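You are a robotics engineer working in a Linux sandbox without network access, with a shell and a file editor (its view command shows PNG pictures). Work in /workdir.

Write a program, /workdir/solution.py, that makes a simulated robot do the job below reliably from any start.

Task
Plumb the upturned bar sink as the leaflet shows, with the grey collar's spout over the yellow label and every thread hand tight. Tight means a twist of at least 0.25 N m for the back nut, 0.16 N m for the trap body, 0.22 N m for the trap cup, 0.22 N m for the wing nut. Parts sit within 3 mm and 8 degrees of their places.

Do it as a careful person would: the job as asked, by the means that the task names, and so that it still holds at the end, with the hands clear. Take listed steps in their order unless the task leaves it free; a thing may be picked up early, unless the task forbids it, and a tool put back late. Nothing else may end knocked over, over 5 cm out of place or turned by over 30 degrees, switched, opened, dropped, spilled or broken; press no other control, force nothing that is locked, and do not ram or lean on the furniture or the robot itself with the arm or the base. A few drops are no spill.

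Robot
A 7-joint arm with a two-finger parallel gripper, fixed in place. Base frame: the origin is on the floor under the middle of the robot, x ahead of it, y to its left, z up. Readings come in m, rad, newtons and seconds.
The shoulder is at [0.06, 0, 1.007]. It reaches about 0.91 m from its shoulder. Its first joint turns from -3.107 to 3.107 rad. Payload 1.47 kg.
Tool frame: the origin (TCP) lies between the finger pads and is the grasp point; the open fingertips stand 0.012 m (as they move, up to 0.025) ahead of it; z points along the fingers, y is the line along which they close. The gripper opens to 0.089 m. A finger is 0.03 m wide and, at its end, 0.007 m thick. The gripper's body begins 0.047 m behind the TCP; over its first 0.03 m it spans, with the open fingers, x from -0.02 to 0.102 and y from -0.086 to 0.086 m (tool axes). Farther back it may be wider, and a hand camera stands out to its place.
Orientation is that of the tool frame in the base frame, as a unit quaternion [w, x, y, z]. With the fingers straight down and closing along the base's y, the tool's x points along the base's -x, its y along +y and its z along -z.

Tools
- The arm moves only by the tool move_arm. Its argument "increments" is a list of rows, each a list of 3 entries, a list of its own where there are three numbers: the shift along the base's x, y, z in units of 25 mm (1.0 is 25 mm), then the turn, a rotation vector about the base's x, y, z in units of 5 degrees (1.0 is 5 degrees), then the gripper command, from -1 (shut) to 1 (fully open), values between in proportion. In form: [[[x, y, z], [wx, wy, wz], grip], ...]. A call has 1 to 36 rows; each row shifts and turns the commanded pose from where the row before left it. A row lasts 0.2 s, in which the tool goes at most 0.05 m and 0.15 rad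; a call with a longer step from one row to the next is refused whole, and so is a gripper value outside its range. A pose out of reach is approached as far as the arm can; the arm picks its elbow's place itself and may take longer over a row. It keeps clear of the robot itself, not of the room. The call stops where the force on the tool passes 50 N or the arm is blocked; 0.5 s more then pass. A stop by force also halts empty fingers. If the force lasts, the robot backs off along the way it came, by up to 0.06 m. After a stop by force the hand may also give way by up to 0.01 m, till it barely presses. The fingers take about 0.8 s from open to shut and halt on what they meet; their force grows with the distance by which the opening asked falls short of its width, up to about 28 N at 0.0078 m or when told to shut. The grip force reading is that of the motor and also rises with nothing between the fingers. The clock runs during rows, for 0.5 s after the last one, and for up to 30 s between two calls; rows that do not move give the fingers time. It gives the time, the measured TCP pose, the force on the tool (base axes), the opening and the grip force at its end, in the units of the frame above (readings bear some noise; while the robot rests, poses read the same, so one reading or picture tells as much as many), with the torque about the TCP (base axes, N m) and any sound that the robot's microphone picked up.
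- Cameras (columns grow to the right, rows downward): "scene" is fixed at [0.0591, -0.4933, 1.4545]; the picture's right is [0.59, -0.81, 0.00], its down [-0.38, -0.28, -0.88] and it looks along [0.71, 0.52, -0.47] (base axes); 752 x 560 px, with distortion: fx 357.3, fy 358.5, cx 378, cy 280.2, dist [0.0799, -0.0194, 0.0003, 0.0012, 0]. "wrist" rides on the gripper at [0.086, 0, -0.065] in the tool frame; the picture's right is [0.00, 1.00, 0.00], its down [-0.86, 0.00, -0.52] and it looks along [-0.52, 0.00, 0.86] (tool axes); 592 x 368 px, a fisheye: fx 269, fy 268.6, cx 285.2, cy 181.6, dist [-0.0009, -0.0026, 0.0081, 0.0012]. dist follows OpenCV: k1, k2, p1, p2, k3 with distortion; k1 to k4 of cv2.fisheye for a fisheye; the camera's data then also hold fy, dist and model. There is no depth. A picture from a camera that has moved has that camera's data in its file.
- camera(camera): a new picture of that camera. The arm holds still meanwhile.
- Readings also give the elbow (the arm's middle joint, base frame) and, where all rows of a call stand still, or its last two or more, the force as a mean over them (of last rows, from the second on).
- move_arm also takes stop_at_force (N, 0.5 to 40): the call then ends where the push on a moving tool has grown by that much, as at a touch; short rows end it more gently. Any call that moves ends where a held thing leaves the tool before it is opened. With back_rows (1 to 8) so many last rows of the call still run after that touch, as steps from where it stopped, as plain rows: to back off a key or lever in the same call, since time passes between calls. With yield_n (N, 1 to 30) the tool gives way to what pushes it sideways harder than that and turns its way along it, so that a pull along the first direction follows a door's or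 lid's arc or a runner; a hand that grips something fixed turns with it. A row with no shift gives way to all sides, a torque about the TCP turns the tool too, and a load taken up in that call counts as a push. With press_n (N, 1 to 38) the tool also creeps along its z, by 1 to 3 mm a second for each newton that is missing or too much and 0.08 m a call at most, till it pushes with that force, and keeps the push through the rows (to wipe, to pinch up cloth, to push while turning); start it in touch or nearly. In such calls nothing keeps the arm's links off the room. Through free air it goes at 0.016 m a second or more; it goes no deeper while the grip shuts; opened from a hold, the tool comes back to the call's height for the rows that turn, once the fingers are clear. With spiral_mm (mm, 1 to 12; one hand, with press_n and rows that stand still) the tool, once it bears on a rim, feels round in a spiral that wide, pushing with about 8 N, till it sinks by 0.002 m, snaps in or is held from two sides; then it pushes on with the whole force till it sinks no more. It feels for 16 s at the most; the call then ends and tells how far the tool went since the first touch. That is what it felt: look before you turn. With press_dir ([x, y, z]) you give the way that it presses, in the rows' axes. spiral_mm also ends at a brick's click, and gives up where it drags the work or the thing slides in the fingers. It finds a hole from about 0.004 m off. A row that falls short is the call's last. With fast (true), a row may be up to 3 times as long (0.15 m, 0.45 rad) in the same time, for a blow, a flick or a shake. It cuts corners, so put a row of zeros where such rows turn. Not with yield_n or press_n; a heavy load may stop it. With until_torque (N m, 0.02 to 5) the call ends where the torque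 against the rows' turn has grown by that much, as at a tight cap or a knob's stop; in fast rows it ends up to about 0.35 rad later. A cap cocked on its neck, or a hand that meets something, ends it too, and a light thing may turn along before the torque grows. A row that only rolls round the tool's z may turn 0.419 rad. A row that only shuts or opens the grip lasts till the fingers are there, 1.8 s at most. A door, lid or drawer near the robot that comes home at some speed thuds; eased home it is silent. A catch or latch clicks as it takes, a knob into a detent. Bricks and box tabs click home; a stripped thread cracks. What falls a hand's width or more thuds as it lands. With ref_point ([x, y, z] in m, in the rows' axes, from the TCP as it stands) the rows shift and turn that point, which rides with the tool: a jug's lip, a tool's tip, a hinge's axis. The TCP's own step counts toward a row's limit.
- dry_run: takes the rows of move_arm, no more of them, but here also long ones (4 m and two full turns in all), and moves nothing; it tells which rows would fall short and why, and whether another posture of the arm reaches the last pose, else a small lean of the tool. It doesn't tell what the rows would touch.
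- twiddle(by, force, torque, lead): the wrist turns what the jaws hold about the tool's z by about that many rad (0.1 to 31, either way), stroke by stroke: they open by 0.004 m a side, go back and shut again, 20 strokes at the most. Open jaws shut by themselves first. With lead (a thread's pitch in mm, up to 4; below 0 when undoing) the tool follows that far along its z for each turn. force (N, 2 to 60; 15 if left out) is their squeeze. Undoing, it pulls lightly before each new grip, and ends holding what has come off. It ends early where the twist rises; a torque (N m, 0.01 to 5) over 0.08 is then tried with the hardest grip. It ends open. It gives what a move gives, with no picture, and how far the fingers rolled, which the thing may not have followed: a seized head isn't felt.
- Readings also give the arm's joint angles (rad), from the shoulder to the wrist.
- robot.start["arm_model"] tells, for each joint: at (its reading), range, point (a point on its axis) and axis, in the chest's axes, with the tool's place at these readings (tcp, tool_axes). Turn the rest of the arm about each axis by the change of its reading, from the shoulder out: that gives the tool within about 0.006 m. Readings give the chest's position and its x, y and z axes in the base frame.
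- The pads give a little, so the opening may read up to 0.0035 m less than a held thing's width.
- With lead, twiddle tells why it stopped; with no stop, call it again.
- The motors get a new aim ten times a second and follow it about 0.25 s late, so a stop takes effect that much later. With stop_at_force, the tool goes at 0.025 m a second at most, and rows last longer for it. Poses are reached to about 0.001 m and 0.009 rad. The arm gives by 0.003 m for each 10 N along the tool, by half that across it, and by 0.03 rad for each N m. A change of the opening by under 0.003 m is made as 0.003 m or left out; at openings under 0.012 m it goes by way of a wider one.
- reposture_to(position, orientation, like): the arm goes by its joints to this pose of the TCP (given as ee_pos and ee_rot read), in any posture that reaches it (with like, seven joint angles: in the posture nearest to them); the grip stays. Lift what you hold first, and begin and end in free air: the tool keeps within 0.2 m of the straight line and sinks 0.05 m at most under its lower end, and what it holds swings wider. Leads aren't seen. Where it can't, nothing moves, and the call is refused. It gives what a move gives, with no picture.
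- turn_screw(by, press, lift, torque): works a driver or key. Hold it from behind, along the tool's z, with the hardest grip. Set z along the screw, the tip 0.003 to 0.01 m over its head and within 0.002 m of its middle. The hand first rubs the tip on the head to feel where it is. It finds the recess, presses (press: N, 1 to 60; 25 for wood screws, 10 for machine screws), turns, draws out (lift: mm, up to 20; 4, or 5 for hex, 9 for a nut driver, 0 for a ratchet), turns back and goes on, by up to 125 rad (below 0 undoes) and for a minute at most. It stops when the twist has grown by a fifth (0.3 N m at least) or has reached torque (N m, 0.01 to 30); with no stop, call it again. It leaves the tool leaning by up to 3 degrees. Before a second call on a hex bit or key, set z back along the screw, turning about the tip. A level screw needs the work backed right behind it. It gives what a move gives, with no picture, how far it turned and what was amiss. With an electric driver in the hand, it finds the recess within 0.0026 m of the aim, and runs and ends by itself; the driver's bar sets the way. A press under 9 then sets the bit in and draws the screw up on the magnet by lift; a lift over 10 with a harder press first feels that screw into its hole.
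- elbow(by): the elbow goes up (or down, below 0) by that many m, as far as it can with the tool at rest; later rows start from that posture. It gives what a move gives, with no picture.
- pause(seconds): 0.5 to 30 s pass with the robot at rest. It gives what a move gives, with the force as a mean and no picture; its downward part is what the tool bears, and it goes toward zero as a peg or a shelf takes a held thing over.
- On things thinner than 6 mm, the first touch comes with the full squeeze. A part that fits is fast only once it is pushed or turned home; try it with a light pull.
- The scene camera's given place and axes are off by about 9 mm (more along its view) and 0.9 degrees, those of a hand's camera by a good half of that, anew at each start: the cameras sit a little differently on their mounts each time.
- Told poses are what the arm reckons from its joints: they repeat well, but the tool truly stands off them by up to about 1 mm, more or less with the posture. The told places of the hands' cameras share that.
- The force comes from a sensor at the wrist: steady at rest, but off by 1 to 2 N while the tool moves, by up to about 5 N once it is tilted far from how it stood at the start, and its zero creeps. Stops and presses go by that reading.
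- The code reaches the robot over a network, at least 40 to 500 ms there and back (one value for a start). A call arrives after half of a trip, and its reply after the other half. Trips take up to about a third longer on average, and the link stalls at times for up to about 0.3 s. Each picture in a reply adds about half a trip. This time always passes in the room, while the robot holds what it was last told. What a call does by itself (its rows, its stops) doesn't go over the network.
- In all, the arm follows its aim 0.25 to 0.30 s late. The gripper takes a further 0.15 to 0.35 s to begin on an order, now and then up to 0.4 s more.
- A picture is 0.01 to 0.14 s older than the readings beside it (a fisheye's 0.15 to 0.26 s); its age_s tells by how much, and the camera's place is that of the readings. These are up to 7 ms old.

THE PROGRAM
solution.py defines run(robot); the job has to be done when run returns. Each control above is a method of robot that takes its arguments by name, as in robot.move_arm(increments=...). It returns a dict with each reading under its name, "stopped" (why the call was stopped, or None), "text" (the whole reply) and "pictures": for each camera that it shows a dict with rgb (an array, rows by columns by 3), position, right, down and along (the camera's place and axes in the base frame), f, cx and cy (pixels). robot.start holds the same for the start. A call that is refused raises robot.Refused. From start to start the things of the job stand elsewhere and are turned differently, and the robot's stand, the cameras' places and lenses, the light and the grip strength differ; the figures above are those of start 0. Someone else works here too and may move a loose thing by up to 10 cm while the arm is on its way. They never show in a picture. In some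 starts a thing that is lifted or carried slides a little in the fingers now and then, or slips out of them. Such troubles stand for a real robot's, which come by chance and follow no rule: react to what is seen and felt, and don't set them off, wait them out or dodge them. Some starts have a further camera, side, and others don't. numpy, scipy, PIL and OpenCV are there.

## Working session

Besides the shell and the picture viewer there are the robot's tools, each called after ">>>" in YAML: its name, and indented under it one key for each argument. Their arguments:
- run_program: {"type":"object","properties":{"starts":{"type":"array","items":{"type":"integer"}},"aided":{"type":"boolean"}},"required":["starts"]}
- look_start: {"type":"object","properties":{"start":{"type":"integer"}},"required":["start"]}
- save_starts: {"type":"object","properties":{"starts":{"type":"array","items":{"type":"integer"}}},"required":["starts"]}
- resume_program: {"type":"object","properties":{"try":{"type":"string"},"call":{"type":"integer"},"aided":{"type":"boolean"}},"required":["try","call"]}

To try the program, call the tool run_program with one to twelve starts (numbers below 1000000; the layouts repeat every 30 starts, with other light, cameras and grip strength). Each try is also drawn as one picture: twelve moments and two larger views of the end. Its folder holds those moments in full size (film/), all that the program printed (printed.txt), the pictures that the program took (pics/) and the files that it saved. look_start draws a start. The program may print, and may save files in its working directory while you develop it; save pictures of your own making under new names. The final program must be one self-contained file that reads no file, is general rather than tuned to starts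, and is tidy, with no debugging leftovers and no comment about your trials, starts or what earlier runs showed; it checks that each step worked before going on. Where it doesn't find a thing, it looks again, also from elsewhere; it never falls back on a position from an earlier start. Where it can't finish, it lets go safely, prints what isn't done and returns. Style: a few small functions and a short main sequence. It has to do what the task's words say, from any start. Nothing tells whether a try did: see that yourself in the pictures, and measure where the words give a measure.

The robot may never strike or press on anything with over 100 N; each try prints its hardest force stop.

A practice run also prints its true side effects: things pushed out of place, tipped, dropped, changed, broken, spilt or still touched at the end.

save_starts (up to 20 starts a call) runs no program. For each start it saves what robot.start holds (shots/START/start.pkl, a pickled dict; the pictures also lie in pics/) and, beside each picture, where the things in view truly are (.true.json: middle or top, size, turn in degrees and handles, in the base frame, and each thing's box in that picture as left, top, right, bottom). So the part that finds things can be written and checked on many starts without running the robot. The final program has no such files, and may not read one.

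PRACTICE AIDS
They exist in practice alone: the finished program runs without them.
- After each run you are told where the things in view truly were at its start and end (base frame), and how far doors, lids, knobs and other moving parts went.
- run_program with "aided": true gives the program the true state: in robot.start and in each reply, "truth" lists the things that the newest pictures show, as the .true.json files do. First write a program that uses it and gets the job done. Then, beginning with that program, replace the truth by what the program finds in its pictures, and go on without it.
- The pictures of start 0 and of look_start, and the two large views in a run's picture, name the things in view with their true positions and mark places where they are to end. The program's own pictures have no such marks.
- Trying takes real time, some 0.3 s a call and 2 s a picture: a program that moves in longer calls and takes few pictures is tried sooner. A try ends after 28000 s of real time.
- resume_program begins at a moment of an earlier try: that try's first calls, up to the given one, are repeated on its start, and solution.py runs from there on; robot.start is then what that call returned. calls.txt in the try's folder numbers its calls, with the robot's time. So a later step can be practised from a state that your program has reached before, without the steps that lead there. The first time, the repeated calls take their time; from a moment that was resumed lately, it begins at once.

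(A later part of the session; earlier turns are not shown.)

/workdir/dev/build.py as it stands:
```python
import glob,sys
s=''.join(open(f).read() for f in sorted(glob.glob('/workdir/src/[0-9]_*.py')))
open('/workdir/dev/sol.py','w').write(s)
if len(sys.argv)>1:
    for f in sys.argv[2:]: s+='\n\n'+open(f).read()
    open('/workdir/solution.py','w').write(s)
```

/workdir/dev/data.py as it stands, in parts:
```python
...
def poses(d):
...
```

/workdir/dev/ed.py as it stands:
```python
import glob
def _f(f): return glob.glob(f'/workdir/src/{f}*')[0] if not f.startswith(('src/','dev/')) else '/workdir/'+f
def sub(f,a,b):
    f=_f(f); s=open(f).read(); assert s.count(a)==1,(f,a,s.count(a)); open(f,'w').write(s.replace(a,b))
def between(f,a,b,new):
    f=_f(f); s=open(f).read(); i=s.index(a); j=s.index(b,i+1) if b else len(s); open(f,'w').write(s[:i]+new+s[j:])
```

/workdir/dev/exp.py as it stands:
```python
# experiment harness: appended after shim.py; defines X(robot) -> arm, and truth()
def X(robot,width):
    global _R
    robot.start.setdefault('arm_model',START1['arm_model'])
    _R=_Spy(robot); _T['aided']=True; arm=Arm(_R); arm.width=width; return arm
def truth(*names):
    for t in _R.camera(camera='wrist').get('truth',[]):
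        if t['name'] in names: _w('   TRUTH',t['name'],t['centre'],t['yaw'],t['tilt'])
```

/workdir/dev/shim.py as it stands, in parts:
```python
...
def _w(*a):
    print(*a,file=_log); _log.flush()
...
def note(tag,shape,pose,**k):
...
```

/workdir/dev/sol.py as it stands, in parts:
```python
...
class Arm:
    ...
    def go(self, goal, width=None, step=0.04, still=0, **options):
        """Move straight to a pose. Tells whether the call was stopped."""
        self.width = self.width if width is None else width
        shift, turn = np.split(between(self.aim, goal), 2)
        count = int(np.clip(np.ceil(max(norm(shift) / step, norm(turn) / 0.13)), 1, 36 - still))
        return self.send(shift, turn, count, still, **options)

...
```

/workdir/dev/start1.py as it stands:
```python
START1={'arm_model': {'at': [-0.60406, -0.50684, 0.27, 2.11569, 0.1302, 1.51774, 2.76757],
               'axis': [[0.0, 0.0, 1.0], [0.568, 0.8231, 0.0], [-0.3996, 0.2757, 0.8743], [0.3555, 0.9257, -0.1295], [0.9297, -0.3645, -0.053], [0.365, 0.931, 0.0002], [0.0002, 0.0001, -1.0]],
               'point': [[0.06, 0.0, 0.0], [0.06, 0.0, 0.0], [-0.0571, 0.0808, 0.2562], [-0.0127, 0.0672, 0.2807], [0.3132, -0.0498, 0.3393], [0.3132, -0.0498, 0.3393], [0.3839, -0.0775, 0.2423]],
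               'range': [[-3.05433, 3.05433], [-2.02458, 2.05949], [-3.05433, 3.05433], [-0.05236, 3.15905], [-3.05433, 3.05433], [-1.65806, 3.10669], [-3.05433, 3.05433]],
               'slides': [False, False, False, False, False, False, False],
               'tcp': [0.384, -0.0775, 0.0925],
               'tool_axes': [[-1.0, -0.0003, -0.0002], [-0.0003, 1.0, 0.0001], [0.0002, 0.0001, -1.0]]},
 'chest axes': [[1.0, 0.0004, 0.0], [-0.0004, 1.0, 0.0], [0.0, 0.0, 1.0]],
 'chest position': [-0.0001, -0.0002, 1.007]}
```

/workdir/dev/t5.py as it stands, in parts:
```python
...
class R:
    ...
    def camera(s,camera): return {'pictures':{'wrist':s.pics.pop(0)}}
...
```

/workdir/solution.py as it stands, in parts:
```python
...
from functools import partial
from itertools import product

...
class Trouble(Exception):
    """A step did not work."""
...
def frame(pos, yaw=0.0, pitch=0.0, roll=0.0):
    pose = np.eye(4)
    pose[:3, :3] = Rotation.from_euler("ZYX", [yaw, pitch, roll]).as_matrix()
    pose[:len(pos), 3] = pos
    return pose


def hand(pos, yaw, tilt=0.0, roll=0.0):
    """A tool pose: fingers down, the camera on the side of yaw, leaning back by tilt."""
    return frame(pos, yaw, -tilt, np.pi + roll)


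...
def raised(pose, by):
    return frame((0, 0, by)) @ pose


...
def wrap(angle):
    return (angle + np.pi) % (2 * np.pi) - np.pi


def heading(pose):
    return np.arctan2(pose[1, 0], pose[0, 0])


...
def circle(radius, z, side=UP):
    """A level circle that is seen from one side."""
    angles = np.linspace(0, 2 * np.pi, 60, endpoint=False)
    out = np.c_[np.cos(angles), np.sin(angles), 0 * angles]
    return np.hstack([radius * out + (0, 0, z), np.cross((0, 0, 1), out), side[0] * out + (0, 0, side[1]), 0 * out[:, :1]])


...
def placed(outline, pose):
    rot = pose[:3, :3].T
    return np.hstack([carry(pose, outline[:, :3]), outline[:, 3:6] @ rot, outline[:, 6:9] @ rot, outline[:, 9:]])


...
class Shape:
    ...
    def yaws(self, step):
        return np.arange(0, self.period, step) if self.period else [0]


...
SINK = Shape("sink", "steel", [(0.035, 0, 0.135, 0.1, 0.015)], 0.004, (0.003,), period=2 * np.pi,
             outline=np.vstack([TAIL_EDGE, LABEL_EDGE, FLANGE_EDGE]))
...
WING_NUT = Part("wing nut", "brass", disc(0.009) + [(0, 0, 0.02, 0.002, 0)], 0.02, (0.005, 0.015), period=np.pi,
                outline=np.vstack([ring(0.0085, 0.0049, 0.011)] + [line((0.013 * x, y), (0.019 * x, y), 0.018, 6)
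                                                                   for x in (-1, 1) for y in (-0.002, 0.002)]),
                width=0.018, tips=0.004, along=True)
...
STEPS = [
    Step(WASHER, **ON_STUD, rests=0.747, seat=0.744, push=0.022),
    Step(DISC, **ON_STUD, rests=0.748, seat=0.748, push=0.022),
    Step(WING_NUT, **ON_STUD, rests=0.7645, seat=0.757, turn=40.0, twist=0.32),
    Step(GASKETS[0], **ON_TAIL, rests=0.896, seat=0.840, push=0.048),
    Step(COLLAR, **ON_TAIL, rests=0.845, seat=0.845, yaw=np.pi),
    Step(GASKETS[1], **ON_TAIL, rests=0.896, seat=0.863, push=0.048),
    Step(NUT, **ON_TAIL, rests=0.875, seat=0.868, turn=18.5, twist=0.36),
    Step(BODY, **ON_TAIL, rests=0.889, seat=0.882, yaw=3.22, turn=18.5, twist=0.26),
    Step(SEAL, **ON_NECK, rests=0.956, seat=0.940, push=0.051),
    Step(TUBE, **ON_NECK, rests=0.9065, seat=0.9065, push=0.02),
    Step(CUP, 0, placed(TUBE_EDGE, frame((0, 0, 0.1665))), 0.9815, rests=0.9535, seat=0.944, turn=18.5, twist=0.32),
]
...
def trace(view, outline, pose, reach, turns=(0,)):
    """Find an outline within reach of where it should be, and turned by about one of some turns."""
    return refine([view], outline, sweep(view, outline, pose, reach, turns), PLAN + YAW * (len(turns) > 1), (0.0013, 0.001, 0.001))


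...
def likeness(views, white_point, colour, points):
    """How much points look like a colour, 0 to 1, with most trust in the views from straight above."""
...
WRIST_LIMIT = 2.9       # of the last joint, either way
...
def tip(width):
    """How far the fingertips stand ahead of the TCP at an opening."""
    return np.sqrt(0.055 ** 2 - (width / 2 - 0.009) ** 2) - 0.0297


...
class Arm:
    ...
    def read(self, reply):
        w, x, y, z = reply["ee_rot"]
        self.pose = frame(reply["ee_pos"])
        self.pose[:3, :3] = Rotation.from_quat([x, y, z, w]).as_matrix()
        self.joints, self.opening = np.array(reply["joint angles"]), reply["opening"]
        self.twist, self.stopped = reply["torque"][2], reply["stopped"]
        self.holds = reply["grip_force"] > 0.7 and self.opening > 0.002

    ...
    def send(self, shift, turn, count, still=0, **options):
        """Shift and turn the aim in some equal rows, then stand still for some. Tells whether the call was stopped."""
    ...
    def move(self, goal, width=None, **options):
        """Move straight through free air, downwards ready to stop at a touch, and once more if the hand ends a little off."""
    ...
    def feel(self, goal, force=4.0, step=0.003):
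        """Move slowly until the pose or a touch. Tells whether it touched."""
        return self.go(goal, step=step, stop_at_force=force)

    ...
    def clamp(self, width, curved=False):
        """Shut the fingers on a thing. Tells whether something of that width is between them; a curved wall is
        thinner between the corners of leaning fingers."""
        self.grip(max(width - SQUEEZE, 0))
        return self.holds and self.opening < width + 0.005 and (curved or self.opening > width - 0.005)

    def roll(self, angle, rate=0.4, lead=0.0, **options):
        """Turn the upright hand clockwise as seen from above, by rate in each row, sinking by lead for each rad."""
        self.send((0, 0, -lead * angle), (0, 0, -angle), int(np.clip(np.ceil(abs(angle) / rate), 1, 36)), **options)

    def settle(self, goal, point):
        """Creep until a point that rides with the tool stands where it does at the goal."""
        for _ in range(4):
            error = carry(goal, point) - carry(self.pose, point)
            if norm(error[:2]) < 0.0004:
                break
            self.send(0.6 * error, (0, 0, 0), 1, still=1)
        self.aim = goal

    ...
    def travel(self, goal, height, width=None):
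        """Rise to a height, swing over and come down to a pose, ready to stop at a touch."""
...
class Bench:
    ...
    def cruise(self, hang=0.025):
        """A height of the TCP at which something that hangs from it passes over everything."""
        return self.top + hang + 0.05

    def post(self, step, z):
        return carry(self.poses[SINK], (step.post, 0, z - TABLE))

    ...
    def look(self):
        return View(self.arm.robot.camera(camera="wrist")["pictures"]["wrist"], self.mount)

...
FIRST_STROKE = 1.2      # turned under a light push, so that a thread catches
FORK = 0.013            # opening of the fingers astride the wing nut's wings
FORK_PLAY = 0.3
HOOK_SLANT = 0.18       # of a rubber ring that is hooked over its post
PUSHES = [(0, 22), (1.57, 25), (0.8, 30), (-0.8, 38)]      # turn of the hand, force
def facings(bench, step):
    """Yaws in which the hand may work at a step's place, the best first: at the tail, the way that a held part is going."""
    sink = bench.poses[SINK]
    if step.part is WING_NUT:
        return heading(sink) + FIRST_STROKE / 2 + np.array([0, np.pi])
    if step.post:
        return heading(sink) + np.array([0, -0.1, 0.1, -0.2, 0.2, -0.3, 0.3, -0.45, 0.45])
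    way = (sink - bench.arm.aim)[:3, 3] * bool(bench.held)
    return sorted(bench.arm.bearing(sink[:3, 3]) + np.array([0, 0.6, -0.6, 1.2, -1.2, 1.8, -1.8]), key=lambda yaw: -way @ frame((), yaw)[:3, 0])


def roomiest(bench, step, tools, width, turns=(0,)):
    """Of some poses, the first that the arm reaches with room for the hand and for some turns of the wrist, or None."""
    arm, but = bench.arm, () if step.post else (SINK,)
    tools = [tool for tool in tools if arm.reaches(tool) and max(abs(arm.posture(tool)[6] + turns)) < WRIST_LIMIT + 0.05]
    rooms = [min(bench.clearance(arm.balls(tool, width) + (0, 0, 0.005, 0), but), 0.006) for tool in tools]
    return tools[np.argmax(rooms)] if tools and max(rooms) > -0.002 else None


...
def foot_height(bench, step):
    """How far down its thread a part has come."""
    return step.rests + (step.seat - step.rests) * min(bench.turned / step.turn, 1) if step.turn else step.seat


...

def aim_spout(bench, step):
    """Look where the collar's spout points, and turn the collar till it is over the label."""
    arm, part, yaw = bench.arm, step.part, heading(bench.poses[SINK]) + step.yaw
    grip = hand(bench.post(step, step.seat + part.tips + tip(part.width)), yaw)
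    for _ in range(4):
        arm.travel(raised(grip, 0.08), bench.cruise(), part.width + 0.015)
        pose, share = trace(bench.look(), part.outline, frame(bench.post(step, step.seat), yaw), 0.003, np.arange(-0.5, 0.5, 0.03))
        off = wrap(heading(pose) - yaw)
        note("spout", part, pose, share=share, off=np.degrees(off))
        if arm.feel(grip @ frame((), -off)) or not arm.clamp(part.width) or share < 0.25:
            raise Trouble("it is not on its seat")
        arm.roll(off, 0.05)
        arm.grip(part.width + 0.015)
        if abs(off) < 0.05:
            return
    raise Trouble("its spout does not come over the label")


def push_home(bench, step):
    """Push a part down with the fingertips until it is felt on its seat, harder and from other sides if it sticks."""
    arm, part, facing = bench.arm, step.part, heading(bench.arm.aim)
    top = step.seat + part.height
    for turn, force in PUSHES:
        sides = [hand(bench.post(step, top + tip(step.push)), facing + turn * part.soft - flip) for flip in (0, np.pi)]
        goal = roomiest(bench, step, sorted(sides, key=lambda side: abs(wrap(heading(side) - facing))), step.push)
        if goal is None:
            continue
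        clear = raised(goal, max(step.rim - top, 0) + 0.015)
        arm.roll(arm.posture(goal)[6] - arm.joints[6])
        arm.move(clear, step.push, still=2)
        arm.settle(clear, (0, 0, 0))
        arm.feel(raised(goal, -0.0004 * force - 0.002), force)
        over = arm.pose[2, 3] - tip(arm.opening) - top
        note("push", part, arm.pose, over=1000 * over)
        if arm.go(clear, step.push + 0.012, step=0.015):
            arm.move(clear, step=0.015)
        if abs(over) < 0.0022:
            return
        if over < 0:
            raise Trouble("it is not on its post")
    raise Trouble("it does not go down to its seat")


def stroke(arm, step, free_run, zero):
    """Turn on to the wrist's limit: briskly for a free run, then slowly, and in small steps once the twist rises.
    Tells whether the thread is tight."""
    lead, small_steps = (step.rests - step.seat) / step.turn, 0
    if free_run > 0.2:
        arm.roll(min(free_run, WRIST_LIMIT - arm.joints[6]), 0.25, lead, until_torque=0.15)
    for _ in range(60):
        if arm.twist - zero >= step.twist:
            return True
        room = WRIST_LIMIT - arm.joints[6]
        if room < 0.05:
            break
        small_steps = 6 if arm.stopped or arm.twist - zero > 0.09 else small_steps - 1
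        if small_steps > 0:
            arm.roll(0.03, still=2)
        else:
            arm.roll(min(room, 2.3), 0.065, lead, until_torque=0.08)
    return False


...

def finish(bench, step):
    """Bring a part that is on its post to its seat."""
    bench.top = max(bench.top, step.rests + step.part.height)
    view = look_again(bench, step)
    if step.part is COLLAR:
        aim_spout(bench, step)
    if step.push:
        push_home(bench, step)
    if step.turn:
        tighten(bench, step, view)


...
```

```bash
cd /workdir; cp -r src /tmp/src_052; cd dev; cat > p.py <<'E'
from ed import *
between('3_','    def roll(self','    def settle(','''    def roll(self, angle, rate=0.4, lead=0.0, **options):
        """Turn the upright hand clockwise as seen from above, by rate in each row, sinking by lead for each rad.
        Gives how far it turned."""
        yaw, wrist = heading(self.pose), self.joints[6]
        self.send((0, 0, -lead * angle), (0, 0, -angle), int(np.clip(np.ceil(abs(angle) / rate), 1, 36)), **options)
        about = self.joints[6] - wrist
        return about + wrap(yaw - heading(self.pose) - about)

''')
sub('1_','turn=40.0','turn=38.0')
sub('1_','seat=0.868, turn=18.5','seat=0.868, turn=19.0')
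sub('1_','yaw=3.22, turn=18.5','yaw=3.22, turn=19.0')
sub('1_','seat=0.944, turn=18.5','seat=0.944, turn=19.0')
sub('6_','''FORK_PLAY = 0.3
''','''FORK_PLAY = 0.3         # by which the hand then leads the wings
HUB_SECTOR = 0.75       # a hand on the wing nut's hub clears the bowl within this turn from the sink's long axis
LAST_STRETCH = 2.4      # of a thread, in which the twist may rise
''')
sub('6_','heading(sink) + FIRST_STROKE / 2 + np.array([0, np.pi])','heading(sink) + FIRST_STROKE - HUB_SECTOR + np.array([0, np.pi])')
between('6_','def aim_spout(','def push_home(','''def aim_spout(bench, step):
    """Look where the collar's spout points, and turn the collar till it is over the label."""
    arm, part, yaw = bench.arm, step.part, heading(bench.poses[SINK]) + step.yaw
    place, opening = bench.post(step, step.seat + part.tips + tip(part.width)), part.width + 0.015
    grip = roomiest(bench, step, [hand(place, yaw + turn) for turn in (0, 0.25, -0.25, 0.5, -0.5)], opening, (-0.25, 0.25))
    if grip is None:
        raise Trouble("the hand finds no room at its place")
    for _ in range(5):
        arm.travel(raised(grip, 0.08), bench.cruise(), opening)
        pose, share = trace(bench.look(), part.outline, frame(bench.post(step, step.seat), yaw), 0.003, np.arange(-0.5, 0.5, 0.03))
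        off = np.clip(wrap(heading(pose) - yaw), -0.25, 0.25)
        note("spout", part, pose, share=share, off=np.degrees(off))
        if arm.feel(grip @ frame((), -off)) or not arm.clamp(part.width) or share < 0.25:
            raise Trouble("it is not on its seat")
        arm.roll(off, 0.05)
        arm.grip(opening)
        if abs(off) < 0.05:
            return
    raise Trouble("its spout does not come over the label")


''')
between('6_','def stroke(','def finish(','''def stroke(bench, step, zero, length):
    """Turn on by a length or to the wrist's limit: briskly up to the thread's last stretch, then slowly, and in small
    steps once the twist rises. Tells whether the thread is tight."""
    arm, end = bench.arm, bench.turned + length
    lead, small_steps = (step.rests - step.seat) / step.turn, 0
    free_run = min(step.turn - LAST_STRETCH - bench.turned, length, WRIST_LIMIT - arm.joints[6])
    if free_run > 0.2:
        bench.turned += arm.roll(free_run, 0.25, lead, until_torque=0.15)
    for _ in range(60):
        if arm.twist - zero >= step.twist:
            return True
        room = min(end - bench.turned, WRIST_LIMIT - arm.joints[6])
        if room < 0.05:
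            break
        small_steps = 6 if arm.stopped or arm.twist - zero > 0.09 else small_steps - 1
        if small_steps > 0:
            bench.turned += arm.roll(0.03, still=2)
        else:
            bench.turned += arm.roll(min(room, 2.3), 0.065, lead, until_torque=0.08)
    return False


def round_strokes(bench, step):
    """Turn the open hand back, grip a round part and turn it on, again and again. Tells each time whether it is tight."""
    arm, part = bench.arm, step.part
    arm.grip(part.width + 0.013)
    while True:
        arm.roll(-WRIST_LIMIT - arm.joints[6])
        goal = hand(bench.post(step, foot_height(bench, step) + part.tips + tip(part.width)), heading(arm.aim))
        arm.move(raised(goal, max((arm.aim - goal)[2, 3], 0)))
        arm.move(goal, stop_at_force=6)
        arm.settle(goal, (0, 0, 0))
        zero = arm.twist
        if not arm.clamp(part.width):
            raise Trouble("it is not on its place")
        tight = stroke(bench, step, zero, 2 * WRIST_LIMIT)
        note("stroke", step.part, arm.pose, turned=bench.turned, twist=arm.twist - zero)
        arm.grip(part.width + 0.013)
        yield tight


def find_wings(bench, step, view):
    """The yaw of the wing nut on its stud."""
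    part = step.part
    seen = trace(view, part.outline, frame(bench.post(step, foot_height(bench, step))), 0.003, part.yaws(0.1))[0]
    note("wings", part, seen)
    if likeness([view], bench.white_point, part.colour, placed(circle(0.0067, 0.011), seen)[None, :, :3]).mean() < 0.1:
        raise Trouble("it is not on its post")
    return heading(seen)


def go_astride(bench, step, yaws, opening, tips):
    """Lift the fingers over the wing nut, turn back and let their tips down to a height in the first of some yaws in
    which they pass its wings. Gives the twist that the free hand reads."""
    arm, foot = bench.arm, foot_height(bench, step)
    high, low = (bench.post(step, foot + z + tip(opening)) for z in (0.0255, tips))
    arm.move(raised(arm.aim, max(high[2] - arm.aim[2, 3], 0)))
    start = (arm.joints[6] + wrap(heading(arm.pose) - yaws[0]) + WRIST_LIMIT) % np.pi - WRIST_LIMIT
    arm.roll(start - arm.joints[6])
    for yaw in heading(arm.aim) + np.subtract(yaws, yaws[0]):
        arm.move(hand(high, yaw), opening, still=2, stop_at_force=8)
        zero = arm.twist
        if not arm.feel(hand(low, yaw)) or arm.pose[2, 3] < low[2] + 0.002:
            return zero
    raise Trouble("the fingers do not go astride its wings")


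def wing_strokes(bench, step, wings):
    """Spin the wing nut, whose wings lie along some yaw, with the fingertips loosely astride them; in the last stretch,
    grip its hub wherever the bowl leaves room. Tells after each stroke whether it is tight."""
    arm, part = bench.arm, step.part
    entry, opening = heading(bench.poses[SINK]) + HUB_SECTOR, part.width + 0.007
    while True:
        free_run = max(step.turn - LAST_STRETCH - bench.turned, 0)
        room = (wings - FORK_PLAY - entry + 2 * HUB_SECTOR) % np.pi
        if free_run or not 0.2 < room < 2 * HUB_SECTOR + 0.1:
            zero = go_astride(bench, step, wings - np.array([0, 0.3, 0.6, -0.3, -0.6]), FORK, 0.0125)
            least = free_run + FORK_PLAY
            tight = stroke(bench, step, zero, least + (heading(arm.pose) - least - entry) % np.pi)
            note("stroke", step.part, arm.pose, turned=bench.turned, twist=arm.twist - zero)
        else:
            zero = go_astride(bench, step, [wings - FORK_PLAY], opening, part.tips)
            if not arm.clamp(part.width):
                raise Trouble("it is not on its post")
            tight = stroke(bench, step, zero, room)
            note("stroke", step.part, arm.pose, turned=bench.turned, twist=arm.twist - zero, hub=wrap(2 * (heading(arm.pose) - entry + HUB_SECTOR)) / 2)
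        if tight or arm.width < FORK:
            arm.grip(opening)
        wings = heading(arm.pose) + FORK_PLAY
        yield tight


def tighten(bench, step, view):
    """Screw a part down stroke by stroke until the wrist feels the twist asked."""
    strokes = wing_strokes(bench, step, find_wings(bench, step, view)) if step.part is WING_NUT else round_strokes(bench, step)
    limit, tight = max(bench.turned, step.turn) + 10, False
    for tight in islice(strokes, 25):
        if tight or bench.turned > limit:
            break
    if not tight or bench.turned < 0.75 * step.turn:
        raise Trouble("its thread does not run to a tight seat")


''')
sub('1_','from itertools import product','from itertools import islice, product')
E
python3 p.py; cd ..; cat > dev/first3.py <<'E'
STEPS[3:]=[]
E
python3 dev/build.py x dev/shim.py dev/first3.py; python3 -c "import ast;ast.parse(open('solution.py').read())"; grep -n "class Hold" -A40 src/5_pick*
```

```text
9:class Hold:
10-    """A way to hold a part."""
11-    part: Part
12-    inside: np.ndarray          # the part's pose in the tool frame
13-    width: float                # of what is between the fingers
14-    opening: float              # with which they come and go
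15-    final: bool                 # whether the part can go to its place like this
16-    cost: float
17-
18-    @property
19-    def hang(self):
20-        """How far the fingers or the part reach from the TCP."""
21-        return max(0.025, norm(self.inside[:3, 3]))
22-
23-    def corners(self, tool):
24-        """The corners of the part at a tool pose, as balls of no size."""
25-        points = [(x + ahead * (half_x + rounding), y + aside * (half_y + rounding), z) for x, y, half_x, half_y, rounding in self.part.boxes
26-                  for ahead, aside, z in product((-1, 1), (-1, 1), (-self.part.origin, self.part.height))]
27-        return np.c_[carry(tool @ self.inside, points), np.zeros(len(points))]
28-
29-    def tool(self, pos, yaw):
30-        """The tool pose that holds the part level at pos while the hand faces yaw."""
31-        tool = inv(self.inside)
32-        facing = tool[:2, 0] + tool[:2, 2]
33-        return frame(pos, yaw - np.arctan2(facing[1], facing[0])) @ tool
34-
35-
36-def alike(part, pose, yaw):
37-    """Of the poses in which a part looks the same, the one that is turned nearest to a yaw."""
38-    turn = yaw - heading(pose)
39-    return pose @ frame((), part.period * round(turn / part.period) if part.period else turn)
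40-
41-
42-def pinch(point, ground, yaw, tilt, roll, width):
43-    """The tool pose that puts the fingertips at a point, or as near to it as the ground lets them."""
44-    slope = abs(np.sin(tilt))
45-    edge = min(0.015, 0.0025 / max(slope, 0.01))        # from the point to the fingertips' low corner
46-    z = max(point[2], ground + 0.001 + edge * slope)
47-    return hand((*point[:2], z), yaw, tilt, roll) @ frame((np.sign(tilt) * (0.015 - edge), 0, -tip(width)))
48-
49-
```

```bash
cd /workdir/dev; cat > p.py <<'E'
from ed import *
sub('6_','''            note("stroke", step.part, arm.pose, turned=bench.turned, twist=arm.twist - zero)
        else:''','''            note("stroke", step.part, arm.pose, turned=bench.turned, twist=arm.twist - zero)
            bench.turned += arm.roll(-FORK_PLAY)
            wings = heading(arm.pose)
        else:''')
sub('6_','''        if tight or arm.width < FORK:
            arm.grip(opening)
        wings = heading(arm.pose) + FORK_PLAY
''','''            arm.grip(opening)
            wings = heading(arm.pose) + FORK_PLAY
''')
E
python3 p.py; cd ..; python3 dev/build.py x dev/shim.py dev/first3.py
```

```text
(no output)
```

>>> run_program:
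  starts: [322,321,300,301,308,316]
  aided: true

```text
start 322: the program ran to its end; ended at 499 s after 272 calls; force stops 0; side effects: none; picture: runs/055_start322/film.png
truly, at the start (base frame, m): bar sink middle [0.615, 0.149, 0.818], turned 166.0 degrees; black gasket middle [0.523, 0.425, 0.758], turned -52.0 degrees; overflow collar middle [0.738, 0.363, 0.749], turned 84.0 degrees; black gasket middle [0.57, 0.365, 0.758], turned -52.0 degrees; dip tube middle [0.505, -0.224, 0.777], turned -34.0 degrees; red seal middle [0.583, 0.471, 0.758], turned -52.0 degrees; blue washer middle [0.63, 0.411, 0.758], turned -52.0 degrees; clamp disc middle [0.691, -0.238, 0.744], turned 16.0 degrees; back nut middle [0.769, 0.479, 0.746], turned 179.0 degrees; trap body middle [0.665, -0.114, 0.765], turned -29.0 degrees; trap cup middle [0.513, -0.079, 0.768], turned 55.0 degrees; wing nut middle [0.555, -0.17, 0.75], turned 16.0 degrees
truly, at the end (base frame, m): bar sink middle [0.615, 0.149, 0.818], turned 166.0 degrees; black gasket middle [0.523, 0.425, 0.758], turned -52.0 degrees; overflow collar middle [0.738, 0.363, 0.749], turned 84.0 degrees; black gasket middle [0.57, 0.365, 0.758], turned -52.0 degrees; dip tube middle [0.505, -0.224, 0.777], turned -34.0 degrees; red seal middle [0.583, 0.471, 0.758], turned -52.0 degrees; clamp disc middle [0.508, 0.176, 0.752], turned -158.0 degrees; back nut middle [0.769, 0.479, 0.746], turned 179.0 degrees; trap body middle [0.665, -0.114, 0.765], turned -29.0 degrees; trap cup middle [0.513, -0.079, 0.768], turned 55.0 degrees; wing nut middle [0.508, 0.175, 0.767], turned 4.0 degrees; seal rest middle [0.576, 0.418, 0.748], turned -52.0 degrees
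All parts are fitted.

start 321: the program ran to its end; ended at 440 s after 274 calls; force stops 0; side effects: none; picture: runs/055_start321/film.png
truly, at the start (base frame, m): bar sink middle [0.623, 0.105, 0.818], turned 6.0 degrees; black gasket middle [0.513, 0.384, 0.758], turned -93.0 degrees; overflow collar middle [0.723, 0.516, 0.749], turned 148.0 degrees; black gasket middle [0.509, 0.308, 0.758], turned -93.0 degrees; dip tube middle [0.841, -0.117, 0.777], turned -134.0 degrees; red seal middle [0.589, 0.38, 0.758], turned -93.0 degrees; blue washer middle [0.585, 0.304, 0.758], turned -93.0 degrees; clamp disc middle [0.49, -0.174, 0.744], turned 163.0 degrees; back nut middle [0.687, 0.385, 0.746], turned -69.0 degrees; trap body middle [0.594, -0.142, 0.765], turned -100.0 degrees; trap cup middle [0.627, -0.315, 0.768], turned 64.0 degrees; wing nut middle [0.686, -0.076, 0.75], turned 173.0 degrees
truly, at the end (base frame, m): bar sink middle [0.623, 0.106, 0.818], turned 5.0 degrees; black gasket middle [0.513, 0.384, 0.758], turned -93.0 degrees; overflow collar middle [0.723, 0.516, 0.749], turned 148.0 degrees; black gasket middle [0.509, 0.308, 0.758], turned -93.0 degrees; dip tube middle [0.841, -0.117, 0.777], turned -134.0 degrees; red seal middle [0.589, 0.38, 0.758], turned -93.0 degrees; clamp disc middle [0.732, 0.117, 0.752], turned -174.0 degrees; back nut middle [0.687, 0.385, 0.746], turned -69.0 degrees; trap body middle [0.594, -0.142, 0.765], turned -100.0 degrees; trap cup middle [0.627, -0.315, 0.768], turned 64.0 degrees; wing nut middle [0.733, 0.116, 0.767], turned -162.0 degrees; seal rest middle [0.549, 0.344, 0.748], turned -93.0 degrees; waste leaflet middle [0.951, 0.189, 0.873], turned -78.0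 degrees
All parts are fitted.

start 300: the program ran to its end; ended at 492 s after 287 calls; force stops 0; side effects: none; picture: runs/055_start300/film.png
truly, at the start (base frame, m): bar sink middle [0.669, 0.109, 0.818], turned 85.0 degrees; black gasket middle [0.462, 0.439, 0.758], turned -86.0 degrees; overflow collar middle [0.688, 0.331, 0.749], turned -160.0 degrees; black gasket middle [0.467, 0.363, 0.758], turned -86.0 degrees; dip tube middle [0.599, -0.135, 0.777], turned 4.0 degrees; red seal middle [0.537, 0.445, 0.758], turned -86.0 degrees; blue washer middle [0.543, 0.369, 0.758], turned -86.0 degrees; clamp disc middle [0.66, -0.232, 0.744], turned -144.0 degrees; back nut middle [0.677, 0.454, 0.746], turned 168.0 degrees; trap body middle [0.706, -0.113, 0.765], turned 11.0 degrees; trap cup middle [0.507, -0.146, 0.768], turned 95.0 degrees; wing nut middle [0.483, -0.233, 0.75], turned 23.0 degrees; seal rest middle [0.502, 0.404, 0.748], turned -86.0 degrees
truly, at the end (base frame, m): bar sink middle [0.669, 0.109, 0.818], turned 85.0 degrees; black gasket middle [0.462, 0.439, 0.758], turned -86.0 degrees; overflow collar middle [0.688, 0.331, 0.749], turned -160.0 degrees; black gasket middle [0.467, 0.363, 0.758], turned -86.0 degrees; dip tube middle [0.599, -0.135, 0.777], turned 4.0 degrees; red seal middle [0.537, 0.445, 0.758], turned -86.0 degrees; blue washer middle [0.678, 0.218, 0.746], turned -97.0 degrees; clamp disc middle [0.678, 0.218, 0.752], turned -17.0 degrees; back nut middle [0.677, 0.454, 0.746], turned 168.0 degrees; trap body middle [0.706, -0.113, 0.765], turned 11.0 degrees; trap cup middle [0.507, -0.146, 0.768], turned 95.0 degrees; wing nut middle [0.678, 0.218, 0.767], turned 101.0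 degrees; seal rest middle [0.502, 0.404, 0.748], turned -86.0 degrees; waste leaflet middle [0.971, 0.126, 0.873], turned -104.0 degrees
All parts are fitted.

start 301: the program ran to its end; ended at 501 s after 268 calls; force stops 0; side effects: none; picture: runs/055_start301/film.png
truly, at the start (base frame, m): bar sink middle [0.474, 0.238, 0.818], turned -89.0 degrees; black gasket middle [0.402, 0.537, 0.758], turned -91.0 degrees; overflow collar middle [0.52, 0.653, 0.749], turned -38.0 degrees; black gasket middle [0.4, 0.461, 0.758], turned -91.0 degrees; dip tube middle [0.329, 0.042, 0.777], turned -28.0 degrees; red seal middle [0.478, 0.535, 0.758], turned -91.0 degrees; blue washer middle [0.476, 0.459, 0.758], turned -91.0 degrees; clamp disc middle [0.608, -0.094, 0.744], turned -147.0 degrees; back nut middle [0.41, 0.627, 0.746], turned -99.0 degrees; trap body middle [0.653, 0.155, 0.765], turned -93.0 degrees; trap cup middle [0.782, 0.008, 0.768], turned 150.0 degrees; wing nut middle [0.479, -0.048, 0.75], turned 82.0 degrees
truly, at the end (base frame, m): bar sink middle [0.475, 0.237, 0.818], turned -89.0 degrees; black gasket middle [0.402, 0.537, 0.758], turned -91.0 degrees; overflow collar middle [0.52, 0.653, 0.749], turned -38.0 degrees; black gasket middle [0.4, 0.461, 0.758], turned -91.0 degrees; dip tube middle [0.329, 0.042, 0.777], turned -28.0 degrees; red seal middle [0.478, 0.535, 0.758], turned -91.0 degrees; clamp disc middle [0.476, 0.127, 0.752], turned 140.0 degrees; back nut middle [0.41, 0.627, 0.746], turned -99.0 degrees; trap body middle [0.653, 0.155, 0.765], turned -93.0 degrees; trap cup middle [0.782, 0.008, 0.768], turned 150.0 degrees; wing nut middle [0.476, 0.127, 0.767], turned 108.0 degrees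; waste leaflet middle [0.858, 0.294, 0.873], turned -95.0 degrees
All parts are fitted.

start 308: the program ran to its end; ended at 449 s after 257 calls; force stops 0; side effects: none; picture: runs/055_start308/film.png
truly, at the start (base frame, m): bar sink middle [0.454, 0.063, 0.818], turned -167.0 degrees; black gasket middle [0.376, 0.346, 0.758], turned -73.0 degrees; overflow collar middle [0.632, 0.299, 0.749], turned 40.0 degrees; black gasket middle [0.399, 0.273, 0.758], turned -73.0 degrees; dip tube middle [0.696, -0.173, 0.777], turned -43.0 degrees; red seal middle [0.449, 0.369, 0.758], turned -73.0 degrees; blue washer middle [0.471, 0.296, 0.758], turned -73.0 degrees; clamp disc middle [0.679, 0.008, 0.744], turned -151.0 degrees; back nut middle [0.715, 0.448, 0.746], turned -3.0 degrees; trap body middle [0.458, -0.172, 0.765], turned -108.0 degrees; trap cup middle [0.574, -0.154, 0.768], turned 168.0 degrees; wing nut middle [0.535, -0.288, 0.75], turned 146.0 degrees; seal rest middle [0.424, 0.321, 0.748], turned -73.0 degrees
truly, at the end (base frame, m): bar sink middle [0.454, 0.063, 0.818], turned -168.0 degrees; black gasket middle [0.376, 0.346, 0.758], turned -73.0 degrees; overflow collar middle [0.632, 0.299, 0.749], turned 40.0 degrees; black gasket middle [0.399, 0.273, 0.758], turned -73.0 degrees; dip tube middle [0.696, -0.173, 0.777], turned -43.0 degrees; red seal middle [0.449, 0.369, 0.758], turned -73.0 degrees; blue washer middle [0.347, 0.039, 0.746], turned 25.0 degrees; clamp disc middle [0.347, 0.039, 0.752], turned 53.0 degrees; back nut middle [0.715, 0.448, 0.746], turned -3.0 degrees; trap body middle [0.458, -0.172, 0.765], turned -108.0 degrees; trap cup middle [0.574, -0.154, 0.768], turned 168.0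 degrees; wing nut middle [0.347, 0.04, 0.767], turned -154.0 degrees; seal rest middle [0.424, 0.321, 0.748], turned -73.0 degrees
All parts are fitted.

start 316: the program ran to its end; ended at 646 s after 352 calls; force stops 0; side effects: none; picture: runs/055_start316/film.png
truly, at the start (base frame, m): bar sink middle [0.492, 0.126, 0.818], turned -78.0 degrees; black gasket middle [0.498, 0.465, 0.758], turned -103.0 degrees; overflow collar middle [0.709, 0.185, 0.749], turned -65.0 degrees; black gasket middle [0.481, 0.391, 0.758], turned -103.0 degrees; dip tube middle [0.75, 0.078, 0.777], turned 85.0 degrees; red seal middle [0.572, 0.448, 0.758], turned -103.0 degrees; blue washer middle [0.555, 0.373, 0.758], turned -103.0 degrees; clamp disc middle [0.545, -0.182, 0.744], turned -126.0 degrees; back nut middle [0.728, 0.445, 0.746], turned -134.0 degrees; trap body middle [0.438, -0.261, 0.765], turned 166.0 degrees; trap cup middle [0.659, -0.209, 0.768], turned 89.0 degrees; wing nut middle [0.682, -0.031, 0.75], turned 129.0 degrees; seal rest middle [0.526, 0.419, 0.748], turned -103.0 degrees
truly, at the end (base frame, m): bar sink middle [0.492, 0.126, 0.818], turned -78.0 degrees; black gasket middle [0.498, 0.465, 0.758], turned -103.0 degrees; overflow collar middle [0.709, 0.185, 0.749], turned -65.0 degrees; black gasket middle [0.481, 0.391, 0.758], turned -103.0 degrees; dip tube middle [0.75, 0.078, 0.777], turned 85.0 degrees; red seal middle [0.572, 0.448, 0.758], turned -103.0 degrees; clamp disc middle [0.514, 0.018, 0.752], turned -42.0 degrees; back nut middle [0.728, 0.445, 0.746], turned -134.0 degrees; trap body middle [0.438, -0.261, 0.765], turned 166.0 degrees; trap cup middle [0.659, -0.209, 0.768], turned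 89.0 degrees; wing nut middle [0.514, 0.018, 0.767], turned -58.0 degrees; waste leaflet middle [0.908, 0.145, 0.873], turned -86.0 degrees
clamp disc: the hand did not get through (stopped in row 2: the held thing left the tool; the commanded pose is now the measured one)
All parts are fitted.
```

```bash
cd /workdir; for f in runs/055*/log.txt; do echo $f; grep "stroke wing" $f | awk '{printf "%s ", $5} END{print $6,$7}'; grep -B9 "fitted wing" $f | cut -c1-170 | grep -v "note camera\|^##" | sed 's/tighten>wing_strokes>//'; done; grep -B32 "fitted wing" runs/055_start321/log.txt | cut -c1-170| sed 's/tighten>wing_strokes>//' | head -24
```

```text
runs/055_start300/log.txt
turned=4.81 turned=7.95 turned=11.09 turned=14.23 turned=17.38 turned=20.52 turned=23.66 turned=26.82 turned=29.96 turned=33.11 turned=36.24 turned=37.36 turned=37.96 twist=0.34 hub=-0.15
275 477.0 stroke>roll mov [0.6777, 0.2184, 0.7858] y1.49 t0 j-1.22 F[1.1, 0.5, 0.5] T0.15 o0.018 g21.6 
276 478.3 stroke>roll mov [0.6777, 0.2185, 0.7858] y1.45 t0 j-1.19 F[0.6, 0.3, 0.4] T0.21 o0.018 g22.0 
277 479.7 stroke>roll mov [0.6777, 0.2185, 0.7858] y1.43 t0 j-1.17 F[-0.4, 0.1, 0.6] T0.24 o0.018 g22.3 
278 481.1 stroke>roll mov [0.6777, 0.2185, 0.7858] y1.40 t0 j-1.15 F[0.6, 0.4, 0.5] T0.24 o0.018 g22.2 
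279 482.4 stroke>roll mov [0.6777, 0.2185, 0.7858] y1.37 t0 j-1.12 F[-0.8, 0.7, 1.1] T0.32 o0.018 g21.7 
280 483.7 stroke>roll mov [0.6777, 0.2185, 0.7858] y1.34 t0 j-1.09 F[0.3, 0.6, 0.1] T0.35 o0.018 g22.2 
281 485.5 grip mov [0.6777, 0.2184, 0.7858] y1.33 t0 j-1.08 F[0.5, 0.6, 0.4] T0.01 o0.0252 g0.1 
runs/055_start301/log.txt
turned=4.63 turned=7.8 turned=10.95 turned=14.11 turned=17.29 turned=20.45 turned=23.62 turned=26.82 turned=30.02 turned=33.23 turned=36.47 turned=37.33 turned=37.89 twist=0.38 hub=-0.12
260 488.6 stroke>roll mov [0.476, 0.1284, 0.7872] y1.61 t0 j-1.47 F[0.8, 3.5, 0.4] T0.23 o0.0176 g28.0 
261 490.1 stroke>roll mov [0.476, 0.1284, 0.7872] y1.58 t0 j-1.44 F[1.0, 3.3, 0.3] T0.21 o0.0176 g27.9 
262 491.6 stroke>roll mov [0.476, 0.1283, 0.7872] y1.56 t0 j-1.42 F[0.7, 3.3, 0.4] T0.27 o0.0176 g27.5 
263 493.1 stroke>roll mov [0.4759, 0.1283, 0.7872] y1.53 t0 j-1.39 F[0.6, 3.0, 0.7] T0.32 o0.018 g27.9 
264 494.6 stroke>roll mov [0.476, 0.1282, 0.7871] y1.50 t0 j-1.36 F[0.5, 3.1, 0.5] T0.31 o0.018 g27.9 
265 496.2 stroke>roll mov [0.4761, 0.1281, 0.7871] y1.47 t0 j-1.33 F[0.5, 1.1, 0.5] T0.39 o0.018 g27.9 
266 498.1 grip mov [0.4759, 0.1277, 0.7869] y1.45 t0 j-1.32 F[-0.3, 0.0, 0.3] T0.02 o0.0252 g0.1 
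runs/055_start308/log.txt
turned=6.39 turned=9.52 turned=12.66 turned=15.77 turned=18.91 turned=22.02 turned=25.16 turned=28.27 turned=31.4 turned=34.52 turned=37.27 turned=37.91 twist=0.32 hub=-0.19
249 437.8 stroke>roll mov [0.3473, 0.0391, 0.787] y0.17 t0 j0.44 F[0.9, -0.8, -0.3] T0.12 o0.018 g21.7 
250 439.2 stroke>roll mov [0.3473, 0.0391, 0.787] y0.14 t0 j0.46 F[0.7, -0.3, -0.4] T0.25 o0.018 g22.2 
251 440.6 stroke>roll mov [0.3473, 0.0391, 0.787] y0.11 t0 j0.49 F[0.8, -0.4, -0.4] T0.2 o0.018 g22.7 
252 442.0 stroke>roll mov [0.3472, 0.0391, 0.787] y0.08 t0 j0.51 F[0.7, -0.4, -0.4] T0.24 o0.018 g21.2 
253 443.4 stroke>roll mov [0.3472, 0.0391, 0.787] y0.05 t0 j0.54 F[0.5, -0.5, -0.3] T0.2 o0.018 g21.9 
254 444.8 stroke>roll mov [0.3472, 0.0391, 0.787] y0.02 t0 j0.56 F[0.8, -0.7, -0.2] T0.32 o0.018 g22.1 
255 446.6 grip mov [0.3472, 0.0391, 0.787] y0.01 t0 j0.57 F[0.6, -0.4, -0.5] T0.0 o0.0252 g0.1 
runs/055_start316/log.txt
turned=5.13 turned=8.29 turned=11.45 turned=14.62 turned=17.81 turned=20.98 turned=24.16 turned=27.34 turned=30.53 turned=33.72 turned=36.92 turned=37.36 turned=37.87 twist=0.33 hub=-0.06
344 633.5 stroke>roll mov [0.5144, 0.0189, 0.7861] y1.86 t0 j-1.93 F[-0.1, 0.2, 0.1] T0.15 o0.0175 g24.5 
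345 634.9 stroke>roll mov [0.5144, 0.0187, 0.7861] y1.83 t0 j-1.90 F[-0.4, -0.1, 0.3] T0.16 o0.0179 g25.2 
346 636.4 stroke>roll mov [0.5144, 0.0187, 0.7861] y1.80 t0 j-1.87 F[-0.8, -0.3, 0.9] T0.16 o0.0179 g24.5 
347 637.9 stroke>roll mov [0.5144, 0.0187, 0.7861] y1.77 t0 j-1.84 F[0.4, 0.0, -0.1] T0.2 o0.0179 g24.6 
348 639.4 stroke>roll mov [0.5144, 0.0187, 0.7861] y1.74 t0 j-1.82 F[0.1, 0.2, -0.2] T0.18 o0.0179 g25.0 
349 640.9 stroke>roll mov [0.5144, 0.0186, 0.7861] y1.71 t0 j-1.79 F[0.2, 0.1, -0.2] T0.33 o0.0179 g25.9 
350 642.7 grip mov [0.5144, 0.0186, 0.7861] y1.70 t0 j-1.78 F[0.6, 0.2, -0.4] T0.01 o0.0248 g0.0 
runs/055_start321/log.txt
turned=6.56 turned=9.72 turned=12.86 turned=16.01 turned=19.15 turned=22.3 turned=25.44 turned=28.59 turned=31.73 turned=34.88 turned=37.31 turned=37.7 twist=0.33 hub=0.07
262 424.6 stroke>roll mov [0.7311, 0.1167, 0.7867] y0.32 t0 j-0.21 F[0.0, 0.3, 0.0] T0.05 o0.0177 g24.8 
263 426.6 stroke>roll mov [0.7327, 0.1164, 0.7925] y0.29 t0 j-0.19 F[-1.0, -0.8, 6.6] T0.06 o0.0077 g13.0 
264 427.8 stroke>roll mov [0.7327, 0.1164, 0.7926] y0.26 t0 j-0.16 F[-1.1, -1.3, 6.6] T0.08 o0.0077 g13.0 
265 429.1 stroke>roll mov [0.7326, 0.1164, 0.7925] y0.23 t0 j-0.13 F[-0.9, -1.1, 6.7] T0.17 o0.008 g13.0 
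266 430.9 stroke>roll mov [0.7327, 0.1163, 0.7925] y0.20 t0 j-0.10 F[-1.5, -0.9, 7.0] T0.21 o0.008 g27.9 
267 432.1 stroke>roll mov [0.7327, 0.1163, 0.7925] y0.18 t0 j-0.08 F[-1.4, -1.2, 7.0] T0.32 o0.008 g27.9 
268 434.2 grip mov [0.7327, 0.1163, 0.7925] y0.18 t0 j-0.08 F[0.1, 0.3, -0.1] T0.0 o0.0252 g0.2 
runs/055_start322/log.txt
turned=6.06 turned=9.25 turned=12.42 turned=15.59 turned=18.76 turned=21.95 turned=25.11 turned=28.27 turned=31.44 turned=34.59 turned=37.35 turned=37.9 twist=0.33 hub=-0.1
264 487.6 stroke>roll mov [0.5075, 0.1761, 0.7857] y-0.19 t0 j0.30 F[-0.9, 0.3, 0.5] T0.16 o0.0175 g28.2 
265 489.0 stroke>roll mov [0.5077, 0.1762, 0.7856] y-0.22 t0 j0.34 F[0.0, 0.0, -0.3] T0.26 o0.0175 g27.8 
266 490.4 stroke>roll mov [0.5077, 0.1762, 0.7856] y-0.25 t0 j0.36 F[0.3, 0.4, 0.2] T0.18 o0.0179 g28.0 
267 491.8 stroke>roll mov [0.5078, 0.1762, 0.7856] y-0.28 t0 j0.39 F[0.5, 0.7, -0.2] T0.24 o0.0179 g27.5 
268 493.3 stroke>roll mov [0.5078, 0.1762, 0.7856] y-0.31 t0 j0.41 F[0.0, 0.5, -0.2] T0.29 o0.0179 g28.3 
269 494.7 stroke>roll mov [0.5078, 0.1761, 0.7856] y-0.34 t0 j0.44 F[0.6, 0.3, 0.0] T0.33 o0.0179 g27.6 
270 496.5 grip mov [0.5078, 0.1761, 0.7856] y-0.35 t0 j0.45 F[-0.4, 0.2, -0.1] T0.0 o0.025 g0.2 
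241 383.6 go_astride mov [0.7311, 0.1168, 0.81] y-2.69 t0 j2.61 F[0.1, 0.1, 0.0] T-0.01 o0.0128 g0.1 
242 386.1 go_astride>roll mov [0.7315, 0.1165, 0.8105] y0.46 t1 j-0.32 F[0.6, 0.2, -0.2] T0.0 o0.0128 g0.0 
243 387.4 go_astride mov [0.7314, 0.1164, 0.8103] y0.45 t1 j-0.32 F[0.3, 0.4, -0.4] T0.0 o0.0128 g0.1 
244 389.0 go_astride>feel mov [0.731, 0.1169, 0.797] y0.45 t1 j-0.32 F[-0.2, 0.6, 0.1] T0.0 o0.0128 g0.0 
245 392.3 stroke>roll mov [0.7315, 0.1167, 0.7973] y-2.77 t0 j2.68 F[0.3, -0.1, -0.1] T0.02 o0.0133 g1.2 
246 393.8 stroke>roll mov [0.7314, 0.1167, 0.7973] y-2.99 t0 j2.89 F[0.1, -0.1, 0.0] T0.03 o0.0136 g1.1 
## stroke wing nut turned=34.88 twist=0.03
247 394.6 roll mov [0.7312, 0.1169, 0.7969] y-2.68 t0 j2.61 F[0.1, 0.3, -0.5] T-0.01 o0.0128 g0.1 
248 395.5 go_astride mov [0.731, 0.1176, 0.8105] y-2.69 t0 j2.62 F[0.1, 0.5, -0.4] T0.0 o0.0128 g0.0 
249 396.4 go_astride mov [0.7317, 0.116, 0.809] y-2.69 t0 j2.61 F[0.7, 0.5, -0.1] T0.0 o0.0128 g0.0 
250 398.8 go_astride>roll mov [0.7317, 0.1163, 0.8091] y0.46 t0 j-0.33 F[0.3, 0.4, -0.1] T-0.01 o0.0128 g0.0 
251 400.1 go_astride mov [0.7316, 0.1162, 0.8087] y0.46 t0 j-0.32 F[0.4, 0.4, -0.3] T-0.01 o0.0128 g0.0 
252 401.7 go_astride>feel mov [0.7313, 0.116, 0.7957] y0.46 t0 j-0.34 F[0.1, 0.2, -0.1] T0.0 o0.0128 g0.1 
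253 403.5 stroke>roll mov [0.7315, 0.1169, 0.7957] y-0.56 t0 j0.61 F[1.9, 2.4, -0.6] T0.03 o0.0133 g1.0 
254 409.6 stroke>roll mov [0.7313, 0.1159, 0.7955] y-2.28 t0 j2.21 F[0.4, 0.5, 0.0] T0.03 o0.0136 g1.4 
## stroke wing nut turned=37.31 twist=0.04
255 410.4 roll mov [0.7312, 0.1158, 0.795] y-1.97 t0 j1.92 F[0.0, 0.6, -0.2] T0.0 o0.0128 g0.1 
256 411.4 go_astride mov [0.7315, 0.1163, 0.8086] y-1.98 t0 j1.92 F[0.4, 0.2, -0.2] T0.0 o0.0128 g0.0 
257 413.8 go_astride>roll mov [0.7312, 0.116, 0.8086] y0.86 t0 j-0.70 F[0.2, 0.5, -0.4] T-0.01 o0.0128 g0.1 
258 415.7 go_astride mov [0.7311, 0.1158, 0.8088] y0.86 t0 j-0.70 F[0.4, 0.3, -0.1] T-0.01 o0.0248 g0.0 
259 417.9 go_astride>feel mov [0.7315, 0.1163, 0.7869] y0.86 t0 j-0.70 F[0.4, 0.3, 0.2] T0.0 o0.0248 g0.0 
260 419.8 grip mov [0.7312, 0.1165, 0.7868] y0.87 t0 j-0.70 F[-0.5, 0.8, 0.2] T0.0 o0.0177 g24.5 
261 423.3 stroke>roll mov [0.7311, 0.1168, 0.7867] y0.35 t0 j-0.24 F[0.6, 1.1, 0.1] T-0.06 o0.0177 g24.9 STOP stopped in row 9: the torque grew by th
262 424.6 stroke>roll mov [0.7311, 0.1167, 0.7867] y0.32 t0 j-0.21 F[0.0, 0.3, 0.0] T0.05 o0.0177 g24.8 
```

```bash
cd /workdir; cat > dev/x1.py <<'E'
def tw():
    t={t['name']:t for t in _R.camera(camera='wrist').get('truth',[])}
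    return t
def run(robot):
    arm=X(robot,0.025); stud=np.array([0.7312,0.1165]); foot=0.757
    wings=1.16
    def take(yaw,tips):
        arm.grip(0.025)
        arm.move(hand(np.r_[stud,0.809],heading(arm.aim)))
        arm.move(hand(np.r_[stud,0.809],yaw))
        arm.feel(hand(np.r_[stud,foot+tips+tip(0.018)],yaw)); z=arm.twist
        arm.clamp(0.018); return z
    for k in range(36):
        lead=(0,0.3,0.5)[k%3]
        zero=take(wings-lead,0.004); pop=0; o0=arm.opening
        arm.roll(1.3,0.065,until_torque=0.08)
        for i in range(40):
            if arm.opening<0.014: pop=1; break
            if arm.twist-zero>0.32: break
            arm.roll(0.03,still=2)
        h=heading(arm.pose); T=arm.twist-zero
        arm.grip(0.025); arm.aim=arm.pose; arm.go(raised(arm.aim,0.03))
        t=tw(); w=np.radians(t['wing nut']['yaw']); w=(w+0.5)%np.pi-0.5
        _w('CYCLE',k,'lead',lead,'o',o0,'steps',i,'pop',pop,'hand',round(h,2),'wings',round(w,2),'T',round(T,2),t['bar sink']['centre'],t['bar sink']['yaw'])
        take(w-0.3,0.004); arm.roll(-(1.1-w),0.1)
        arm.grip(0.025); arm.aim=arm.pose; arm.go(raised(arm.aim,0.03))
        for _ in range(3):
            t=tw(); w=np.radians(t['wing nut']['yaw']); wings=(w+0.5)%np.pi-0.5
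            if wings>0.8: break
            take(wings,0.004); arm.roll(-(0.95-wings),0.1); arm.grip(0.025); arm.aim=arm.pose; arm.go(raised(arm.aim,0.03))
E
python3 dev/build.py x dev/shim.py dev/start1.py dev/exp.py dev/x1.py; grep -n "^26[01] " runs/055_start321/calls.txt | cut -c1-150
```

```text
260:260 419.8 s move_arm
261:261 423.3 s move_arm
```

>>> resume_program:
  try: "055_start321"
  call: 260
  aided: true

```text
start 321: the program crashed; ended at 1176 s after 545 calls; force stops 0; side effects: none; picture: runs/056_start321/film.png
truly, at the start (base frame, m): bar sink middle [0.623, 0.105, 0.818], turned 6.0 degrees; black gasket middle [0.513, 0.384, 0.758], turned -93.0 degrees; overflow collar middle [0.723, 0.516, 0.749], turned 148.0 degrees; black gasket middle [0.509, 0.308, 0.758], turned -93.0 degrees; dip tube middle [0.841, -0.117, 0.777], turned -134.0 degrees; red seal middle [0.589, 0.38, 0.758], turned -93.0 degrees; blue washer middle [0.585, 0.304, 0.758], turned -93.0 degrees; clamp disc middle [0.49, -0.174, 0.744], turned 163.0 degrees; back nut middle [0.687, 0.385, 0.746], turned -69.0 degrees; trap body middle [0.594, -0.142, 0.765], turned -100.0 degrees; trap cup middle [0.627, -0.315, 0.768], turned 64.0 degrees; wing nut middle [0.686, -0.076, 0.75], turned 173.0 degrees
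truly, at the end (base frame, m): bar sink middle [0.607, 0.116, 0.818], turned 4.0 degrees; black gasket middle [0.513, 0.384, 0.758], turned -93.0 degrees; overflow collar middle [0.723, 0.516, 0.749], turned 148.0 degrees; black gasket middle [0.509, 0.308, 0.758], turned -93.0 degrees; dip tube middle [0.841, -0.117, 0.777], turned -134.0 degrees; red seal middle [0.589, 0.38, 0.758], turned -93.0 degrees; blue washer middle [0.717, 0.122, 0.746], turned -81.0 degrees; clamp disc middle [0.717, 0.123, 0.752], turned 1.0 degrees; back nut middle [0.687, 0.385, 0.746], turned -69.0 degrees; trap body middle [0.594, -0.142, 0.765], turned -100.0 degrees; trap cup middle [0.627, -0.315, 0.768], turned 64.0 degrees; wing nut middle [0.717, 0.123, 0.767], turned -161.0 degrees; waste leaflet middle [0.951, 0.189, 0.873], turned -78.0 degrees; seal rest middle [0.549, 0.344, 0.748], turned -93.0 degrees
Traceback (most recent call last):
  File "solution.py", line 1745, in run
    take(w-0.3,0.004); arm.roll(-(1.1-w),0.1)
    ~~~~^^^^^^^^^^^^^
  File "solution.py", line 1729, in take
    arm.move(hand(np.r_[stud,0.809],heading(arm.aim)))
    ~~~~~~~~^^^^^^^^^^^^^^^^^^^^^^^^^^^^^^^^^^^^^^^^^^
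  File "solution.py", line 660, in move
    raise Trouble(f"the hand did not get through ({self.stopped})")
<run_path>.Trouble: the hand did not get through (stopped in row 1: the held thing left the tool; the commanded pose is now the measured one)
```

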